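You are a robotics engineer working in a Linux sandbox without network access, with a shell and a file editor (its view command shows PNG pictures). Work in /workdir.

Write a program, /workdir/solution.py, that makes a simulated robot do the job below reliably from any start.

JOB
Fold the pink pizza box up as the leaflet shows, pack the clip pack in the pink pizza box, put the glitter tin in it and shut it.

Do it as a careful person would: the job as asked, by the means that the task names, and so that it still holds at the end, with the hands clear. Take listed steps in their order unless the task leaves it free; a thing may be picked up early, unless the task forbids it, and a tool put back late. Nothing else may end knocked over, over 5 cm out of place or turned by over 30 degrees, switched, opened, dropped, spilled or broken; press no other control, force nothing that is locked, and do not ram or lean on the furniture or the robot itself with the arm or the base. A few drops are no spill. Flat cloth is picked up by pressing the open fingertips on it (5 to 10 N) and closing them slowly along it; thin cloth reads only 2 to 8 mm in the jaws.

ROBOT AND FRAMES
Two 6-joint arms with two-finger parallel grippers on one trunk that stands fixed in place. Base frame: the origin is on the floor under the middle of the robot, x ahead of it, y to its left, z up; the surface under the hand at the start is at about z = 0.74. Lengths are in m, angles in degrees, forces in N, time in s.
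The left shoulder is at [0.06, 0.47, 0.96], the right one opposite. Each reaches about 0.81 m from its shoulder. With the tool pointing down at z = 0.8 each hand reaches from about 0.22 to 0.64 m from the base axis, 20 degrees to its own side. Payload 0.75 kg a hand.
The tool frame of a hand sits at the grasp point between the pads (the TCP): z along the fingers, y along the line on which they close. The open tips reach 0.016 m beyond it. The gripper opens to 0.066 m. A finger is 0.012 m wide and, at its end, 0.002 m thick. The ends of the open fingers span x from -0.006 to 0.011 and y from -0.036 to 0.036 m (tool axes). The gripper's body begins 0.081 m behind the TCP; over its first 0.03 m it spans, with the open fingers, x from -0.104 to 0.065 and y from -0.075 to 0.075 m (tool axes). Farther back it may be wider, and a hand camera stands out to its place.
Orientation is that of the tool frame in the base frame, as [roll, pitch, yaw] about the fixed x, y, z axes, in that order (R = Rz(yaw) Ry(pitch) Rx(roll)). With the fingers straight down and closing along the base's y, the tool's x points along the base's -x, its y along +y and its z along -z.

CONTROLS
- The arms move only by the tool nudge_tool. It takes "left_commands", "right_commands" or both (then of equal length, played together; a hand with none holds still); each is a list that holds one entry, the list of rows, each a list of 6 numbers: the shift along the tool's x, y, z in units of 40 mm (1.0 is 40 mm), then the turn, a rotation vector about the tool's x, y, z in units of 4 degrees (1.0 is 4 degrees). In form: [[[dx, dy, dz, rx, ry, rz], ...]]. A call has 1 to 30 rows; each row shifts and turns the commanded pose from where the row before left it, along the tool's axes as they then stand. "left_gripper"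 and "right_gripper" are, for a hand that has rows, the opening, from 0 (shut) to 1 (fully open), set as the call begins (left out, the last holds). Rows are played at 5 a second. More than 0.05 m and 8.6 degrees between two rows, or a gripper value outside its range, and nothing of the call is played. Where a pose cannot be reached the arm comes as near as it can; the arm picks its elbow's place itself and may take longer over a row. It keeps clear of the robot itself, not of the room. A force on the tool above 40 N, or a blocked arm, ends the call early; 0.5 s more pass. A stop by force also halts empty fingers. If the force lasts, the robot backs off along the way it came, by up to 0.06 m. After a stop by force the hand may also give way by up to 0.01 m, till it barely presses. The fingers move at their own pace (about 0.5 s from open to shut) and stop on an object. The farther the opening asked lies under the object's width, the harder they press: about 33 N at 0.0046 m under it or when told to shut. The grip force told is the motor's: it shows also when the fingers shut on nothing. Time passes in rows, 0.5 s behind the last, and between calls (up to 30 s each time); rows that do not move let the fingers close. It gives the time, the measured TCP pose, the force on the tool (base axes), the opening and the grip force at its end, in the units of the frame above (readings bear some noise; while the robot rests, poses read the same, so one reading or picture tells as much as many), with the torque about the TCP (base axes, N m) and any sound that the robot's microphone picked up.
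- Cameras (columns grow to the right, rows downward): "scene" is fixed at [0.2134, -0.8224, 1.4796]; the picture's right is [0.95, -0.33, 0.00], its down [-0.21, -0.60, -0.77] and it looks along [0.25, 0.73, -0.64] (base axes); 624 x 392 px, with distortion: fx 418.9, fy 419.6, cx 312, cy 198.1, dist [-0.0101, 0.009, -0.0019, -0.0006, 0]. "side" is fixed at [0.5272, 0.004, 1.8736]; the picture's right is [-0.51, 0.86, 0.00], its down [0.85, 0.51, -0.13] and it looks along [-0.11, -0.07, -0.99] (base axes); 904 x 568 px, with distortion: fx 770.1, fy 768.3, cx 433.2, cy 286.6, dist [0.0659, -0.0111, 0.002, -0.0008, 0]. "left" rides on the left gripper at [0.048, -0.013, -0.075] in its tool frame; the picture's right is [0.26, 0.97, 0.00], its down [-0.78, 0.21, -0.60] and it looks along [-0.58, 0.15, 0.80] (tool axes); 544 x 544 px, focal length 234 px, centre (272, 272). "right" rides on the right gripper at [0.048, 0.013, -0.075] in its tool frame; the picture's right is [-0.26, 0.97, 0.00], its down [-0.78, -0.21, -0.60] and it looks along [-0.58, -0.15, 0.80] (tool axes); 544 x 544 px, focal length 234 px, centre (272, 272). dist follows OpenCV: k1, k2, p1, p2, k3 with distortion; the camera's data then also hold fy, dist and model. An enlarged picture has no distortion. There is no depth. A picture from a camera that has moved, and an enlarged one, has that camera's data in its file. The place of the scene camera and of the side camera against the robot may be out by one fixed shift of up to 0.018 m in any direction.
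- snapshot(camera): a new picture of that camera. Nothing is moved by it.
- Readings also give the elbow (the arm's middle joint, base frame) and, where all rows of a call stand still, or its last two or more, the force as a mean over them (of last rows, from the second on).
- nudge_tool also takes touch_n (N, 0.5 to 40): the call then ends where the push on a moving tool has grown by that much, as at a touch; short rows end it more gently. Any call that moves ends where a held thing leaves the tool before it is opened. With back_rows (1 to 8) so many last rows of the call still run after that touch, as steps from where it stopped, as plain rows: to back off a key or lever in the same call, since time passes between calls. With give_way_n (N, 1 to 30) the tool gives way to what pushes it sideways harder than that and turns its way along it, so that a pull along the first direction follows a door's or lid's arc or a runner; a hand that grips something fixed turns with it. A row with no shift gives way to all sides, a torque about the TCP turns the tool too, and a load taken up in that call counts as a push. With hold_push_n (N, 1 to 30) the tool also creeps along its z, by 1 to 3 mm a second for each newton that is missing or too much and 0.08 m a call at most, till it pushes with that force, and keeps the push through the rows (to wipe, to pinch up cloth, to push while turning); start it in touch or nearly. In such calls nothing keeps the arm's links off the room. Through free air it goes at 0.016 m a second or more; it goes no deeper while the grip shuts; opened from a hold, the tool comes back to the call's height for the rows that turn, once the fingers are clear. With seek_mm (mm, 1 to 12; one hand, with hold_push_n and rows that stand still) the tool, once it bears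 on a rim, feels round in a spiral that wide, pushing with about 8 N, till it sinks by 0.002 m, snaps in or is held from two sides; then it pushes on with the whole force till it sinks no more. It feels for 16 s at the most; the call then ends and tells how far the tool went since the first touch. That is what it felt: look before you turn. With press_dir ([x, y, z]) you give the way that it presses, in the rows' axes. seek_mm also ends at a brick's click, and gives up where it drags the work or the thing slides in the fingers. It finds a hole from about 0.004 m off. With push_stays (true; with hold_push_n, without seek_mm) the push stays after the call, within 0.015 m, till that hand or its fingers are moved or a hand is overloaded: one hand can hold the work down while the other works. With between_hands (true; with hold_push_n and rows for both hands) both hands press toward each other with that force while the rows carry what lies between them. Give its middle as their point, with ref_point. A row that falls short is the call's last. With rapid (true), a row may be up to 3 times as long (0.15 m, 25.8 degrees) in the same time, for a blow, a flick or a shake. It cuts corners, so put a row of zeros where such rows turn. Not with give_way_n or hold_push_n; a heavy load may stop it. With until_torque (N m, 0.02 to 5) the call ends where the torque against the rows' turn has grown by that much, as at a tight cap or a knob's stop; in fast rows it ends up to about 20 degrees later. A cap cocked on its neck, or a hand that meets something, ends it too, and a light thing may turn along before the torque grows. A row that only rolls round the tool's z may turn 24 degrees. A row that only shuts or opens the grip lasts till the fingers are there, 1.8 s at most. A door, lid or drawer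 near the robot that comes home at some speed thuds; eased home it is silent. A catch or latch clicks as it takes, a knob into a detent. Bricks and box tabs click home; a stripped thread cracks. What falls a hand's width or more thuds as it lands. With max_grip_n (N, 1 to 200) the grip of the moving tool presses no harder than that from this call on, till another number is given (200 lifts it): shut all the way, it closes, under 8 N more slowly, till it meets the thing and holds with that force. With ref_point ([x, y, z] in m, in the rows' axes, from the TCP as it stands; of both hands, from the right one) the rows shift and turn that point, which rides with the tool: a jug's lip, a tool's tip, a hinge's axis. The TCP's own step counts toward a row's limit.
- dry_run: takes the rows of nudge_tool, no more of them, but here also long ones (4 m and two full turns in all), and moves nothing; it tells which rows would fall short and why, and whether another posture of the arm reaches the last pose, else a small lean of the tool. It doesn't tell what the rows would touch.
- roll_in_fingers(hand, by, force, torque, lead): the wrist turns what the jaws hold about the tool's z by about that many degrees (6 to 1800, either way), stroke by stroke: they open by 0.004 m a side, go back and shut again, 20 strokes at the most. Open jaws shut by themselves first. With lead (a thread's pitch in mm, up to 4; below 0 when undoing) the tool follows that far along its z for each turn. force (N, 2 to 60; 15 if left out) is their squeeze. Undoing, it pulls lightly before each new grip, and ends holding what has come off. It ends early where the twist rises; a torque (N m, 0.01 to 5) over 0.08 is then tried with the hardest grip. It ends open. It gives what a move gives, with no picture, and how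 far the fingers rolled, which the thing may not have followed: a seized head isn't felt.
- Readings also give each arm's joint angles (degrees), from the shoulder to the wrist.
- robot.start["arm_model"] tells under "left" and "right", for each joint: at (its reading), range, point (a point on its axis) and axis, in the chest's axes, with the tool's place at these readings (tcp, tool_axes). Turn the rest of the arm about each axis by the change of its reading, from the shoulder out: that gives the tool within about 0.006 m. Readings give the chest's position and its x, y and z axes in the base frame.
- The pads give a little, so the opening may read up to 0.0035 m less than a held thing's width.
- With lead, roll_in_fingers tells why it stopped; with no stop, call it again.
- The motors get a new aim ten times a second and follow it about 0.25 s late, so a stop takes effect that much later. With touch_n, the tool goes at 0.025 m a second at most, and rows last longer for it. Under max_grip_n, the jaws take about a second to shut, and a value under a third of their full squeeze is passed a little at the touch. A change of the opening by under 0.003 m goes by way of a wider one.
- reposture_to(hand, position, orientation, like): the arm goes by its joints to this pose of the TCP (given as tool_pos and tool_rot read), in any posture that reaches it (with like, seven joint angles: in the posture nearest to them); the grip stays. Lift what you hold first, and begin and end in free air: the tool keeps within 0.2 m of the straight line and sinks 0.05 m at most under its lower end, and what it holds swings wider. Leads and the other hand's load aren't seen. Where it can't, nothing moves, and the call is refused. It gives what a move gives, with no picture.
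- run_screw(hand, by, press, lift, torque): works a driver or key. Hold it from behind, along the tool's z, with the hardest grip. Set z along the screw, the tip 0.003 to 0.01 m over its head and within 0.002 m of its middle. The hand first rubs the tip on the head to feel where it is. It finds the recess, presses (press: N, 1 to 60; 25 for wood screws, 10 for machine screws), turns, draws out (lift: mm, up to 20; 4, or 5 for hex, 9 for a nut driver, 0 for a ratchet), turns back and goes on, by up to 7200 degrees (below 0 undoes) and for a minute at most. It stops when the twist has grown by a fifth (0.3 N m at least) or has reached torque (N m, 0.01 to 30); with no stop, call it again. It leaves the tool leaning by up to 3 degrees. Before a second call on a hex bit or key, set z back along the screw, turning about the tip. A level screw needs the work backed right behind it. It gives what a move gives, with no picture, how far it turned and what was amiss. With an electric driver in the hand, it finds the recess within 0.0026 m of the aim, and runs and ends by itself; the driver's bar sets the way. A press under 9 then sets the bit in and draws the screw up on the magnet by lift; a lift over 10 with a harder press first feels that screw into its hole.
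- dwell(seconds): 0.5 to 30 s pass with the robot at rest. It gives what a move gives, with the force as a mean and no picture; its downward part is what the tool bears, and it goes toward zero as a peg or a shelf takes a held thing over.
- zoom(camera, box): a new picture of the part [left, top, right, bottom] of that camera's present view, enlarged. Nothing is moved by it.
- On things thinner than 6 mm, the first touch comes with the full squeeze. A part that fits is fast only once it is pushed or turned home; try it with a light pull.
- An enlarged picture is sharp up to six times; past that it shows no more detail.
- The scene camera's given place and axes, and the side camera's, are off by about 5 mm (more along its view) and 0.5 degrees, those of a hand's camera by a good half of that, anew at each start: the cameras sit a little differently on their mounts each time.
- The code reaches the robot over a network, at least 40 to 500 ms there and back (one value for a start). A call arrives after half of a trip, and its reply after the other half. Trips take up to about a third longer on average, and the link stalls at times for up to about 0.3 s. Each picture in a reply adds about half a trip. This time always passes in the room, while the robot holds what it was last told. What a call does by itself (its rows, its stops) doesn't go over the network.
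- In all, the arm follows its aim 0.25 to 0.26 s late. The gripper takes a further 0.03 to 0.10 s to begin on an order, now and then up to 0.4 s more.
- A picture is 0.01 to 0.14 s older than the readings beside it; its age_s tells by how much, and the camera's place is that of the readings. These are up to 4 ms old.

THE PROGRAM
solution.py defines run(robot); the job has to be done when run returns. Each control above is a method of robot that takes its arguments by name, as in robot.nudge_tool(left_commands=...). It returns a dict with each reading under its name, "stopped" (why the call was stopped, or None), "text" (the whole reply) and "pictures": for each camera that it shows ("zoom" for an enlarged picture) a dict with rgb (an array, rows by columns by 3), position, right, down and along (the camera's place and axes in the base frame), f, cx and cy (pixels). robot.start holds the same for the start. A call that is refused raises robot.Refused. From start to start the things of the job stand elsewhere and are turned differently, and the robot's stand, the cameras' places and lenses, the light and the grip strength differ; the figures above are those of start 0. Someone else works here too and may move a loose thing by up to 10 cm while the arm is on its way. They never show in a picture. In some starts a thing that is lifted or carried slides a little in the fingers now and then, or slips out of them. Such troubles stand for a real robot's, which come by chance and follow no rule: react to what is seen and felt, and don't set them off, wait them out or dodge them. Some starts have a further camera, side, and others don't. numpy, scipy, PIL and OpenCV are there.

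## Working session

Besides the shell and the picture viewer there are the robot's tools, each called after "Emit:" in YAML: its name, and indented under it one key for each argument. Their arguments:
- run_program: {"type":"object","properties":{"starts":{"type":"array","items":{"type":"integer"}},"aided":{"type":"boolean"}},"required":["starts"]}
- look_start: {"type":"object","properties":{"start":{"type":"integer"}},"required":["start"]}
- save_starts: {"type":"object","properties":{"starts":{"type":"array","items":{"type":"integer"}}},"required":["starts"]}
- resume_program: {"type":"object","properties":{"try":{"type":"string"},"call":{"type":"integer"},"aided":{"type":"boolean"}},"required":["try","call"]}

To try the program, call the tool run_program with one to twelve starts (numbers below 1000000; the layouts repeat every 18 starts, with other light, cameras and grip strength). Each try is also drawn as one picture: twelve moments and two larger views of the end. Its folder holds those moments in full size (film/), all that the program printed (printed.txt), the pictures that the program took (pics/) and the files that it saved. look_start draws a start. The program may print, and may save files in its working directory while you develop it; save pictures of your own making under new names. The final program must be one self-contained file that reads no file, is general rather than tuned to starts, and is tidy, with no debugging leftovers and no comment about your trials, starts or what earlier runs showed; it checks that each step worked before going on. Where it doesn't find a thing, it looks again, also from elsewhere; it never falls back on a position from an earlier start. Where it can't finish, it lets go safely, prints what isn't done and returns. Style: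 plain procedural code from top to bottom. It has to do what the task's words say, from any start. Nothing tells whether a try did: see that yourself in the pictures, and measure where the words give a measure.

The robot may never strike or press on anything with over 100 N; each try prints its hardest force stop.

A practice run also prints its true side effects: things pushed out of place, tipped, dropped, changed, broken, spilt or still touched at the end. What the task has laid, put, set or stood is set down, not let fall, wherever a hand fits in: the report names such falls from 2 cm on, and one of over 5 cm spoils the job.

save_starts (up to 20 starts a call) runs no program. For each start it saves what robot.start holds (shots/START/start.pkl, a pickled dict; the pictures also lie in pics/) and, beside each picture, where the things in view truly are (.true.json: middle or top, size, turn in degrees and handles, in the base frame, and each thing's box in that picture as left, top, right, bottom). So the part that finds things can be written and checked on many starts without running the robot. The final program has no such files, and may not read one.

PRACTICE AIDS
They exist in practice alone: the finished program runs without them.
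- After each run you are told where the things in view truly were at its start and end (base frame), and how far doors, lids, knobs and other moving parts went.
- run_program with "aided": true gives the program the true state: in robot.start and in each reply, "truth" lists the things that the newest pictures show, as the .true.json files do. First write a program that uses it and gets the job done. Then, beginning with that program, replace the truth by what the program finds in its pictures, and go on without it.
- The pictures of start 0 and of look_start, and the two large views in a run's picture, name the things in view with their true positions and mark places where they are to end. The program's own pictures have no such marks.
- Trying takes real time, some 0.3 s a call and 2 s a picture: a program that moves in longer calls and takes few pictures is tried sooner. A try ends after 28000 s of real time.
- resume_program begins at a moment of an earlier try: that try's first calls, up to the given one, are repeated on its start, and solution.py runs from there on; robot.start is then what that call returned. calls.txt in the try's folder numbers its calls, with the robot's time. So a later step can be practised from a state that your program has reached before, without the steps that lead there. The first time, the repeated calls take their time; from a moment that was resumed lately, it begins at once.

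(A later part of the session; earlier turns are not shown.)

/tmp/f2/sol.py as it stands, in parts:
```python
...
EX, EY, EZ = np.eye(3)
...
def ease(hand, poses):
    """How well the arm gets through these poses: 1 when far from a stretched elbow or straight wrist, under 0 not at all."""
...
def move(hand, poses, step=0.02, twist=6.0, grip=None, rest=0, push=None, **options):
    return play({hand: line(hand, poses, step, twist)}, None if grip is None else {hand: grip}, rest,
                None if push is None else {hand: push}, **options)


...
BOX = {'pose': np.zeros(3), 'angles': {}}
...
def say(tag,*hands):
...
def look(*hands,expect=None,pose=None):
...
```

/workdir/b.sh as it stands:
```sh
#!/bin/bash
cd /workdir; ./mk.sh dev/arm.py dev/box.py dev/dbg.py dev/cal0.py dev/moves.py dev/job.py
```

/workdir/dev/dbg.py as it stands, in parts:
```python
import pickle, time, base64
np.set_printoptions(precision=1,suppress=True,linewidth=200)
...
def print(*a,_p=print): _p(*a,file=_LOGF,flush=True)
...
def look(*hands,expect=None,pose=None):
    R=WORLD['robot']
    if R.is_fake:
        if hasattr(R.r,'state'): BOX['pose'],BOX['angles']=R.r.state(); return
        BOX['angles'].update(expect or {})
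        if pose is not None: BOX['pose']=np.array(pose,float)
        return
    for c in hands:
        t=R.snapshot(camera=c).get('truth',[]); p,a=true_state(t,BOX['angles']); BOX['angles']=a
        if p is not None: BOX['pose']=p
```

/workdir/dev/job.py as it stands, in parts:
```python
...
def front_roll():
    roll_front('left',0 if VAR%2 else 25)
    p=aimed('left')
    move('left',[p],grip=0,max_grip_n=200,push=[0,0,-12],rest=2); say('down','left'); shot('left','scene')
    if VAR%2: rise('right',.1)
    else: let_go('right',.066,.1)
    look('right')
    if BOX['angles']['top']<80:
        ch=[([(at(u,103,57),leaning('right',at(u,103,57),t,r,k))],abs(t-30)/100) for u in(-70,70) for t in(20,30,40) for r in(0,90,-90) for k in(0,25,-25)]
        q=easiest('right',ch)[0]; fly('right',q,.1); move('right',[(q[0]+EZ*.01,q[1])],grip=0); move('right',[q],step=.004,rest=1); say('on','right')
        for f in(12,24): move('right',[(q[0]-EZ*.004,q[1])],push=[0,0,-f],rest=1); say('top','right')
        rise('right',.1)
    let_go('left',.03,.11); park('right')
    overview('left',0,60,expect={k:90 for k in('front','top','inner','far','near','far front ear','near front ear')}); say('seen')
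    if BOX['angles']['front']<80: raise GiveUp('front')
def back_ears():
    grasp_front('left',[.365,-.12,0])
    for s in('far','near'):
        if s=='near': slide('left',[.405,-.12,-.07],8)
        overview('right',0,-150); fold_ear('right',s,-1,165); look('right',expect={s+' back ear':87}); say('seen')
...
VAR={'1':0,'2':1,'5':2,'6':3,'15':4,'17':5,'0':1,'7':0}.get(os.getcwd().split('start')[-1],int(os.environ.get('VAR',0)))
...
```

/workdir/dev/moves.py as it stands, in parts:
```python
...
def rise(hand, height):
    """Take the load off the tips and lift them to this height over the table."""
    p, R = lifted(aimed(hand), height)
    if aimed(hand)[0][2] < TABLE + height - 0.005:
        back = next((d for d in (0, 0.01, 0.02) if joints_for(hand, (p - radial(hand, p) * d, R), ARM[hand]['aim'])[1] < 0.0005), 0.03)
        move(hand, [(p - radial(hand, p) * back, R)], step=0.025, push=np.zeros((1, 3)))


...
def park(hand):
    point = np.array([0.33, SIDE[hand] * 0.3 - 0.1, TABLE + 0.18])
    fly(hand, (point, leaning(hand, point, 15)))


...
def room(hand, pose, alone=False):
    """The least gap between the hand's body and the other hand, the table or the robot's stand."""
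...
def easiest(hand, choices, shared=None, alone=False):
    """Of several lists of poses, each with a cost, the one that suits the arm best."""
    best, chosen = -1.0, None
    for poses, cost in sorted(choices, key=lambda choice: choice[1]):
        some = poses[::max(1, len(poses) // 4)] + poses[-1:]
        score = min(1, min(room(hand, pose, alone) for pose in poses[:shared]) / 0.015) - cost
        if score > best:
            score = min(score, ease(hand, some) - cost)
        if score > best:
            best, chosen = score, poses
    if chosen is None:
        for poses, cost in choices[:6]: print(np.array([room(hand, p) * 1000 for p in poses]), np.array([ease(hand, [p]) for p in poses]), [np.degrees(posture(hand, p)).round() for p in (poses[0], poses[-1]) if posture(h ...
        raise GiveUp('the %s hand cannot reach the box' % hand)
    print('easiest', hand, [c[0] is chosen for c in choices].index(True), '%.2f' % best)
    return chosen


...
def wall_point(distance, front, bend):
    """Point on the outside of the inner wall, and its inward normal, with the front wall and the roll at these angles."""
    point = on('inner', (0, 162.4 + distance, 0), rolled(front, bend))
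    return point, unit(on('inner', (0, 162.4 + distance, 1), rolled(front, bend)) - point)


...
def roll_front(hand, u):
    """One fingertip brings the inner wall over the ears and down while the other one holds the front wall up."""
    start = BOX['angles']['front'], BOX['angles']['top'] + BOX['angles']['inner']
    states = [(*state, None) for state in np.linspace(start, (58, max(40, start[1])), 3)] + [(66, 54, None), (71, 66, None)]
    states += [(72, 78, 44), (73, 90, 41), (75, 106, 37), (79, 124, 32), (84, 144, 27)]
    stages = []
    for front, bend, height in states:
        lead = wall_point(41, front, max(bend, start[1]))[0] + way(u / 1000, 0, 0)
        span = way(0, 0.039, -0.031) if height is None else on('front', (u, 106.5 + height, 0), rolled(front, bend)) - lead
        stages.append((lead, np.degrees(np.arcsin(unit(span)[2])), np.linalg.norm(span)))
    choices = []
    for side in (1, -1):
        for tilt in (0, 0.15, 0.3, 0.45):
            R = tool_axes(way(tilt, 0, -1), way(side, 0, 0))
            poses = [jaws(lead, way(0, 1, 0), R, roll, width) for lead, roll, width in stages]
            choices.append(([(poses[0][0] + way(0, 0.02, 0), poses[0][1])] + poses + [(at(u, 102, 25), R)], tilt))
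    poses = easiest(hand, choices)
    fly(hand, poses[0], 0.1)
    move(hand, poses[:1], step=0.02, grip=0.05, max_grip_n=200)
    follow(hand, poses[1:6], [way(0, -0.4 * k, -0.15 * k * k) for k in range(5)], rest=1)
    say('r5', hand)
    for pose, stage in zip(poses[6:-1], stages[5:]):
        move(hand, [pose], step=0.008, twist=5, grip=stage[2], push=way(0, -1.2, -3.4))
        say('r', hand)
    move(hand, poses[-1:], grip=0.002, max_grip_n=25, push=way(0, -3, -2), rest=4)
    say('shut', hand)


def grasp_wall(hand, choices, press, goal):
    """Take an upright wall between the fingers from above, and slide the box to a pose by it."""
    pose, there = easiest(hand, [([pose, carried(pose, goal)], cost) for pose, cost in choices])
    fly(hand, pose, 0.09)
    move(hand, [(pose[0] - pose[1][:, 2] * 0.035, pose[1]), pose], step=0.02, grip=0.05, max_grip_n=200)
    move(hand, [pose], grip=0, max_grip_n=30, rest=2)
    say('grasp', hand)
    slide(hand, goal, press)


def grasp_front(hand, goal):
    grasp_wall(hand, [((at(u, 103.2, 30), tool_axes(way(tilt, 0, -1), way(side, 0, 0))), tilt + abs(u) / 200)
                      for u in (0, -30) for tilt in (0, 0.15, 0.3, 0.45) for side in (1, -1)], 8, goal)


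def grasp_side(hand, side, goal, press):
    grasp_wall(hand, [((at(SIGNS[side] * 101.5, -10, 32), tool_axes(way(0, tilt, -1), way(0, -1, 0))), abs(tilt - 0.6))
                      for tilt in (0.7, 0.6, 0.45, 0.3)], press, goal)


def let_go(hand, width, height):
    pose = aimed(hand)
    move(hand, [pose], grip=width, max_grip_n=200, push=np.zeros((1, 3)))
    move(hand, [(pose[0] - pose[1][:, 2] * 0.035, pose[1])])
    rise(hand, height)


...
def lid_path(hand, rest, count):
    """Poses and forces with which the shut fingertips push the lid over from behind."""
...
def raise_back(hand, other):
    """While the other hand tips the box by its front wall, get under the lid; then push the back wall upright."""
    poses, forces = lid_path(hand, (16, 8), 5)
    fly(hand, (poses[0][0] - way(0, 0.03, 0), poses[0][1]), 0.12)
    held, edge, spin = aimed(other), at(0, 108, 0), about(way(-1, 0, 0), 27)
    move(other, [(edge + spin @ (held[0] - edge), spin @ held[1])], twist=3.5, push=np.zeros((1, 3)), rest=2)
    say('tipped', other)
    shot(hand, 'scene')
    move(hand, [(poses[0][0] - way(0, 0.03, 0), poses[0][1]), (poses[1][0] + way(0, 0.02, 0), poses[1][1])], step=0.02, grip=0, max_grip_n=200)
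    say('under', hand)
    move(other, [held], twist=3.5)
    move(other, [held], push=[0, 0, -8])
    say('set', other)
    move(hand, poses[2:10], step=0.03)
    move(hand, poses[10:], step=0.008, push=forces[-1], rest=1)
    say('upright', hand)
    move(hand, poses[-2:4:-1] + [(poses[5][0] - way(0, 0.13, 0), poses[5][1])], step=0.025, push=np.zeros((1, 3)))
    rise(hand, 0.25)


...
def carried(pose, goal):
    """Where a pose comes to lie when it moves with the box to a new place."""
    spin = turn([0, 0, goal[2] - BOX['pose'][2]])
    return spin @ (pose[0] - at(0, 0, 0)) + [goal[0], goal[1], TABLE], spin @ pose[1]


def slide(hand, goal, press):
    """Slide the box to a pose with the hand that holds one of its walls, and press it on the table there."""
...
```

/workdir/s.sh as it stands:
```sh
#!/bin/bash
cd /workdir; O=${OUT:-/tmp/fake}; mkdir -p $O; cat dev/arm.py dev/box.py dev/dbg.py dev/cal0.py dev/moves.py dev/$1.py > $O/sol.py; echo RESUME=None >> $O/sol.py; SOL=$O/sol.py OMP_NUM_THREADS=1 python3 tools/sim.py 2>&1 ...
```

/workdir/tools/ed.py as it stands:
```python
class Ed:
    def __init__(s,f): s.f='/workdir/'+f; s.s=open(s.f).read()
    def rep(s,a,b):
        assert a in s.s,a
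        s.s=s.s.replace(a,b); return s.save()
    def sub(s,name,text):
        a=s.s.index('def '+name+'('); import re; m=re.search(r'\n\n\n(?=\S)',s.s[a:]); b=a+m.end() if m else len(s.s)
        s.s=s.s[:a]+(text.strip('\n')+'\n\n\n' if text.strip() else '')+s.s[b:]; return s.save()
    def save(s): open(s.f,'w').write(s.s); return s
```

```bash
cd /workdir && PYTHONPATH=tools python3 - <<'E'
from ed import Ed
e=Ed('dev/moves.py')
e.rep("""np.linspace(start, (58, max(40, start[1])), 3)] + [(66, 54, None), (71, 66, None)]
    states += [(72, 78, 44), (73, 90, 41), (75, 106, 37), (79, 124, 32), (84, 144, 27)]""","""np.linspace(start, (66, max(36, start[1])), 3)] + [(73, 50, None), (76, 64, None)]
    states += [(76, 78, 44), (75, 92, 41), (76, 108, 37), (80, 126, 32), (85, 145, 27)]""")
e.rep("wall_point(41, front","wall_point(42, front")
e.rep("lid_path(hand, (16, 8), 5)","lid_path(hand, (13, 7), 5)")
E
(OUT=/tmp/f1 MUF=.35 DZ=2 ./s.sh s3 > /tmp/o1 &  OUT=/tmp/f2 MUF=.35 DZ=-2 DV=-2 ./s.sh s3 > /tmp/o2; wait); for i in 1 2; do tail -13 /tmp/o$i | cut -c1-150; done; for s in 0 7 16; do ST=$s ./b.sh 2>&1 | grep -v -E '^(CP|easiest|SEEN|grip|a[0-9])' | tail -22 | cut -c1-120 | grep -v -E ' (2[2-9]|30)$'; done
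```

```text
easiest left 4 0.17
r5      t39 l 24,107,66 e-1,0,-3 F-9,13,6 w50.0 ffe=88 front=78 inner=49 nfe=88 top=12 B332,-108,1
r       t40 l 24,101,56 e-1,1,-4 F-7,11,9 w50.1 inner=62 top=15 B332,-108,1
r       t41 l 24,98,51 e-1,0,-3 F-10,14,7 w50.1 inner=71 top=19 B332,-108,1
r       t42 l 24,95,44 e-1,-1,-2 F-10,15,7 w45.3 front=80 inner=82 top=24 B332,-108,1
r       t44 l 24,91,36 e-1,-3,-0 F-11,18,7 w39.7 front=85 inner=93 near=85 nfe=89 top=28 B332,-108,1
r       t45 l 24,92,27 e-1,-2,0 F-19,35,8 w31.5 ffe=90 front=89 inner=108 nfe=90 top=32 B332,-108,1
shut    t47 l 25,102,27 e0,-0,2 F10,-15,-2 w8.7 far=90 inner=91 near=90 top=90 B333,-110,1 z2 tilt0
down    t48 l 25,102,26 e0,0,1 F4,-7,7 w8.5  B333,-110,1
seen    t61  B333,-109,1
CP front_roll 41
 sim t=61 calls=39 real 17s {'click': 46}
 end front=89 top=89 inner=90 far=90 ffe=90 fbe=-8 near=90 nfe=90 nbe=-8
easiest left 4 0.15
r5      t39 l 25,107,66 e-0,0,-2 F-9,13,7 w50.0 ffe=89 front=84 inner=46 nfe=89 top=12 B332,-107,1
r       t40 l 25,100,57 e-0,1,-3 F-7,11,10 w50.1 inner=60 top=15 B332,-107,1
r       t41 l 25,98,52 e-0,-0,-2 F-10,14,7 w50.1 front=85 inner=68 top=18 B332,-107,1
r       t42 l 25,95,45 e-0,-1,-1 F-10,15,7 w45.3 front=88 inner=79 top=23 B332,-107,1
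r       t44 l 24,92,35 e-1,-2,-1 F-11,19,7 w39.8 inner=95 top=29 B332,-107,1
r       t45 l 25,94,27 e-0,-1,0 F-18,34,8 w31.6 ffe=91 front=90 inner=109 near=86 nfe=91 top=34 B332,-107,1
shut    t47 l 26,103,25 e1,1,0 F12,-17,-3 w8.5 far=90 ffe=90 fw=1.4 inner=91 near=90 nfe=90 top=90 B333,-110,2 z2 tilt1
down    t48 l 26,103,24 e1,1,-1 F4,-7,6 w8.4  B333,-109,1
seen    t61 fw=-0.0 B332,-108,1
CP front_roll 41
 sim t=61 calls=39 real 17s {'click': 46}
 end front=89 top=89 inner=90 far=90 ffe=90 fbe=-8 near=90 nfe=90 nbe=-8
Traceback (most recent call last):
  File "/workdir/tools/fake.py", line 64, in <module>
    r=R(); S['run'](r); print('fake ok t=%.0f calls=%d'%(r.t,r.calls))
           ~~~~~~~~^^^
  File "solution.py", line 984, in run
    stages(robot,[begin,first_side,second_side,front_ears,front_up,front_roll,back_ears,wings,back_up,goods,shut])
    ~~~~~~^^^^^^^^^^^^^^^^^^^^^^^^^^^^^^^^^^^^^^^^^^^^^^^^^^^^^^^^^^^^^^^^^^^^^^^^^^^^^^^^^^^^^^^^^^^^^^^^^^^^^^^^
  File "solution.py", line 406, in stages
    for f in fs: f(); checkpoint(f.__name__)
                 ~^^
  File "solution.py", line 934, in first_side
    park('right'); pin('left',185); crease('right',s,-60,81); rise('left',.08)
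                                    ~~~~~~^^^^^^^^^^^^^^^^^^
  File "solution.py", line 640, in crease
    raise GiveUp('the %s does not stay up' % name)
GiveUp: the near does not stay up
Traceback (most recent call last):
  File "/workdir/tools/fake.py", line 64, in <module>
    r=R(); S['run'](r); print('fake ok t=%.0f calls=%d'%(r.t,r.calls))
           ~~~~~~~~^^^
  File "solution.py", line 984, in run
    stages(robot,[begin,first_side,second_side,front_ears,front_up,front_roll,back_ears,wings,back_up,goods,shut])
    ~~~~~~^^^^^^^^^^^^^^^^^^^^^^^^^^^^^^^^^^^^^^^^^^^^^^^^^^^^^^^^^^^^^^^^^^^^^^^^^^^^^^^^^^^^^^^^^^^^^^^^^^^^^^^^
  File "solution.py", line 406, in stages
    for f in fs: f(); checkpoint(f.__name__)
                 ~^^
  File "solution.py", line 934, in first_side
    park('right'); pin('left',185); crease('right',s,-60,81); rise('left',.08)
                                    ~~~~~~^^^^^^^^^^^^^^^^^^
  File "solution.py", line 640, in crease
    raise GiveUp('the %s does not stay up' % name)
GiveUp: the far does not stay up
Traceback (most recent call last):
  File "/workdir/tools/fake.py", line 64, in <module>
    r=R(); S['run'](r); print('fake ok t=%.0f calls=%d'%(r.t,r.calls))
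           ~~~~~~~~^^^
  File "solution.py", line 984, in run
    stages(robot,[begin,first_side,second_side,front_ears,front_up,front_roll,back_ears,wings,back_up,goods,shut])
    ~~~~~~^^^^^^^^^^^^^^^^^^^^^^^^^^^^^^^^^^^^^^^^^^^^^^^^^^^^^^^^^^^^^^^^^^^^^^^^^^^^^^^^^^^^^^^^^^^^^^^^^^^^^^^^
  File "solution.py", line 406, in stages
    for f in fs: f(); checkpoint(f.__name__)
                 ~^^
  File "solution.py", line 934, in first_side
    park('right'); pin('left',185); crease('right',s,-60,81); rise('left',.08)
                                    ~~~~~~^^^^^^^^^^^^^^^^^^
  File "solution.py", line 640, in crease
    raise GiveUp('the %s does not stay up' % name)
GiveUp: the far does not stay up
```

```bash
cd /workdir && PYTHONPATH=tools python3 - <<'E'
from ed import Ed
Ed('dev/dbg.py').rep("        BOX['angles'].update(expect or {})\n","        BOX['angles'].update({k:min(92,BOX['angles'].get(k,0)+18) if len(expect)==1 and 0<v<80 else v for k,v in (expect or {}).items()})\n")
Ed('dev/moves.py').rep("""print('easiest', hand, [c[0] is chosen for c in choices].index(True), '%.2f' % best)""","""best < 0.4 and print('easiest', hand, sys._getframe(1).f_code.co_name, [c[0] is chosen for c in choices].index(True), '%.2f room %.0f ease %.2f' % (best, 1000 * min(room(hand, p, alone) for p in chosen[:shared]), ease(hand, chosen)))""")
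Ed('dev/dbg.py').rep("import pickle, time, base64","import pickle, time, base64, sys")
E
cat mk.sh; for s in 0 7 16; do ST=$s ./b.sh > /tmp/o1 2>&1; grep easiest /tmp/fake/log.txt; tail -30 /tmp/o1 | cut -c1-120 | grep -v -E ' (1[5-9]|2[0-9]|30)$'; done
```

```text
#!/bin/bash
cd /workdir; cat "$@" > solution.py
if [ -n "$RES" ]; then echo "RESUME='$(base64 -w0 $RES)'" >> solution.py; python3 -c "import pickle;print('resume at call',pickle.load(open('$RES','rb'))[1])"; else echo "RESUME=None" >> solution.py; fi
[ -z "$NOFAKE" ] && python3 tools/fake.py ${ST:-17} 2>&1 | tail -${TL:-25}
easiest left fold_ear 77 0.27 room 25 ease 0.90
easiest left roll_front 4 0.12 room 2 ease 1.00
easiest right front_roll 21 -0.23 room -2 ease -0.11
    for f in fs: f(); checkpoint(f.__name__)
                 ~^^
  File "solution.py", line 966, in back_ears
    if s=='near': slide('left',[.405,-.12,-.07],8)
                  ~~~~~^^^^^^^^^^^^^^^^^^^^^^^^^^^
  File "solution.py", line 902, in slide
    move(hand, [pose], step=0.02, twist=4, push=np.zeros((1, 3)), rest=1)
    ~~~~^^^^^^^^^^^^^^^^^^^^^^^^^^^^^^^^^^^^^^^^^^^^^^^^^^^^^^^^^^^^^^^^^
  File "solution.py", line 268, in move
    return play({hand: line(hand, poses, step, twist)}, None if grip is None else {hand: grip}, rest,
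                       ~~~~^^^^^^^^^^^^^^^^^^^^^^^^^^
  File "solution.py", line 205, in line
    raise GiveUp('the %s hand cannot reach the box' % hand)
GiveUp: the left hand cannot reach the box
  roll_front:789>front_roll hands 8
  fly:515>front_roll hands 1
  rise:506>let_go>front_roll hands 7
  rise:506>fly>park>front_roll hands 8
  fly:515>park>front_roll hands 7
easiest left fold_ear 77 0.27 room 25 ease 0.89
easiest left roll_front 4 0.12 room 2 ease 1.00
easiest right front_roll 21 -0.23 room -2 ease -0.11
    for f in fs: f(); checkpoint(f.__name__)
                 ~^^
  File "solution.py", line 966, in back_ears
    if s=='near': slide('left',[.405,-.12,-.07],8)
                  ~~~~~^^^^^^^^^^^^^^^^^^^^^^^^^^^
  File "solution.py", line 902, in slide
    move(hand, [pose], step=0.02, twist=4, push=np.zeros((1, 3)), rest=1)
    ~~~~^^^^^^^^^^^^^^^^^^^^^^^^^^^^^^^^^^^^^^^^^^^^^^^^^^^^^^^^^^^^^^^^^
  File "solution.py", line 268, in move
    return play({hand: line(hand, poses, step, twist)}, None if grip is None else {hand: grip}, rest,
                       ~~~~^^^^^^^^^^^^^^^^^^^^^^^^^^
  File "solution.py", line 205, in line
    raise GiveUp('the %s hand cannot reach the box' % hand)
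GiveUp: the left hand cannot reach the box
  roll_front:789>front_roll hands 8
  fly:515>front_roll hands 1
  rise:506>let_go>front_roll hands 7
  rise:506>fly>park>front_roll hands 8
  fly:515>park>front_roll hands 7
easiest left fold_ear 77 0.27 room 25 ease 0.89
easiest left roll_front 4 0.12 room 2 ease 1.00
easiest right front_roll 21 -0.23 room -2 ease -0.11
  File "solution.py", line 902, in slide
    move(hand, [pose], step=0.02, twist=4, push=np.zeros((1, 3)), rest=1)
    ~~~~^^^^^^^^^^^^^^^^^^^^^^^^^^^^^^^^^^^^^^^^^^^^^^^^^^^^^^^^^^^^^^^^^
  File "solution.py", line 268, in move
    return play({hand: line(hand, poses, step, twist)}, None if grip is None else {hand: grip}, rest,
                       ~~~~^^^^^^^^^^^^^^^^^^^^^^^^^^
  File "solution.py", line 205, in line
    raise GiveUp('the %s hand cannot reach the box' % hand)
GiveUp: the left hand cannot reach the box
  roll_front:789>front_roll hands 8
  fly:515>front_roll hands 1
  rise:506>let_go>front_roll hands 7
  rise:506>fly>park>front_roll hands 8
  fly:515>park>front_roll hands 7
```

```bash
cd /workdir && PYTHONPATH=tools python3 - <<'E'
from ed import Ed
e=Ed('dev/moves.py')
e.rep("""def grasp_wall(hand, choices, press, goal):""","""def grasp_wall(hand, choices, press, goals):""")
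e.rep("""    pose, there = easiest(hand, [([pose, carried(pose, goal)], cost) for pose, cost in choices])""","""    pose = easiest(hand, [([pose] + [carried(pose, goal) for goal in goals], cost) for pose, cost in choices])[0]""")
e.rep("""    say('grasp', hand)
    slide(hand, goal, press)""","""    say('grasp', hand)
    slide(hand, goals[0], press)""")
e.rep("def grasp_front(hand, goal):","def grasp_front(hand, *goals):").rep("(1, -1)], 8, goal)","(1, -1)], 8, goals)").rep("0.3)], press, goal)","0.3)], press, [goal])").rep("101.5, -10, 32)","101.5, -35, 32)")
j=Ed('dev/job.py')
j.rep("grasp_front('left',[.365,-.12,0])","grasp_front('left',[.365,-.1,0],[.405,-.1,-.07])")
j.s=j.s.replace(',-.12,',',-.1,').replace("0 if VAR%2 else 25","0 if VAR%2 else 15").replace("for u in(-70,70) for t in(20,30,40) for r in(0,90,-90)","for u in(-85,85) for t in(30,40,50) for r in(0,45,-45,90,-90)"); j.save()
E
for s in 0 7 12; do VAR=$((s%2)) ST=$s ./b.sh > /tmp/o1 2>&1; grep easiest /tmp/fake/log.txt; tail -30 /tmp/o1 | cut -c1-120 | grep -v -E ' (1[5-9]|2[0-9]|30)$'; done
```

```text
easiest left fold_ear 77 0.27 room 41 ease 0.90
easiest right front_roll 9 -0.61 room -9 ease 0.70
fake ok t=490 calls=348
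  fly:515>front_roll hands 1
  fly:515>front_roll right robot 9
  front_roll:957 right robot 6
  front_roll:957 hands 14
  front_roll:958 right robot 6
  front_roll:958 hands 12
  rise:506>front_roll right robot 6
  rise:506>let_go>front_roll hands 4
  rise:506>fly>park>front_roll hands 4
  fly:515>park>front_roll hands 2
  stow:922>goods left leaflet -19
  stow:923>goods left leaflet -19
  stow:925>goods left leaflet -8
  shut_lid:873>shut right card 1
  shut_lid:876>shut right card 1
easiest left fold_ear 77 0.27 room 41 ease 0.89
easiest left roll_front 5 0.39 room 8 ease 0.83
Traceback (most recent call last):
  File "/workdir/tools/fake.py", line 64, in <module>
    r=R(); S['run'](r); print('fake ok t=%.0f calls=%d'%(r.t,r.calls))
           ~~~~~~~~^^^
  File "solution.py", line 984, in run
    stages(robot,[begin,first_side,second_side,front_ears,front_up,front_roll,back_ears,wings,back_up,goods,shut])
    ~~~~~~^^^^^^^^^^^^^^^^^^^^^^^^^^^^^^^^^^^^^^^^^^^^^^^^^^^^^^^^^^^^^^^^^^^^^^^^^^^^^^^^^^^^^^^^^^^^^^^^^^^^^^^^
  File "solution.py", line 406, in stages
    for f in fs: f(); checkpoint(f.__name__)
                 ~^^
  File "solution.py", line 957, in front_roll
    q=easiest('right',ch)[0]; fly('right',q,.1); move('right',[(q[0]+EZ*.01,q[1])],grip=0); move('right',[q],step=.004,r
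      ~~~~~~~^^^^^^^^^^^^
  File "solution.py", line 692, in easiest
    raise GiveUp('the %s hand cannot reach the box' % hand)
GiveUp: the right hand cannot reach the box
easiest left fold_ear 77 0.26 room 41 ease 0.89
easiest right front_roll 9 -0.61 room -9 ease 0.70
fake ok t=488 calls=348
  fly:515>front_roll hands 1
  fly:515>front_roll right robot 9
  front_roll:957 right robot 6
  front_roll:957 hands 14
  front_roll:958 right robot 6
  front_roll:958 hands 12
  rise:506>front_roll right robot 6
  rise:506>let_go>front_roll hands 4
  rise:506>fly>park>front_roll hands 4
  fly:515>park>front_roll hands 2
  stow:922>goods left leaflet -33
  stow:923>goods left leaflet -33
  stow:925>goods left leaflet -22
  shut_lid:873>shut right card 1
  shut_lid:876>shut right card 1
```

```bash
cd /workdir && python3 - <<'E'
s=open('dev/job.py').read()
a=s.index("    if VAR%2: rise('right',.1)"); b=s.index("    let_go('left',.03,.11)")
s=s[:a]+"""    for z,f in((25,24),(14,10)):
        look('left')
        if BOX['angles']['top']<80:
            q=(p[0]+EZ*(z-25)/1000,p[1]); move('left',[q],grip=.016,push=np.zeros((1,3)),rest=1); say('loose','left')
            move('left',[q],grip=0,rest=2); say('again','left'); move('left',[(q[0]-EZ*.006,q[1])],push=[0,0,-f],rest=2); say('drag','left')
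    if VAR%2: rise('right',.1)
    else: let_go('right',.066,.1)
    park('right')
"""+s[b:].replace("let_go('left',.03,.11); park('right')","let_go('left',.03,.11)")
open('dev/job.py','w').write(s)
E
for s in 7 17; do VAR=$((s%3)) ST=$s ./b.sh > /tmp/o1 2>&1; grep easiest /tmp/fake/log.txt; tail -30 /tmp/o1 | cut -c1-120 | grep -v -E ' (1[5-9]|2[0-9]|30)$'; done
```

```text
easiest left fold_ear 77 0.27 room 41 ease 0.89
easiest left roll_front 5 0.39 room 8 ease 0.83
fake ok t=496 calls=352
  shut_lid:873>shut right card 1
  shut_lid:876>shut right card 1
easiest left fold_ear 77 0.27 room 41 ease 0.89
fake ok t=515 calls=368
  stroke:581>crease>first_side right leaflet -5
  stroke:583>crease>first_side right leaflet -13
  stroke:584>crease>first_side right leaflet -0
  stroke:599>crease>first_side right leaflet -5
  shut_lid:873>shut right card 1
  shut_lid:876>shut right card 1
```

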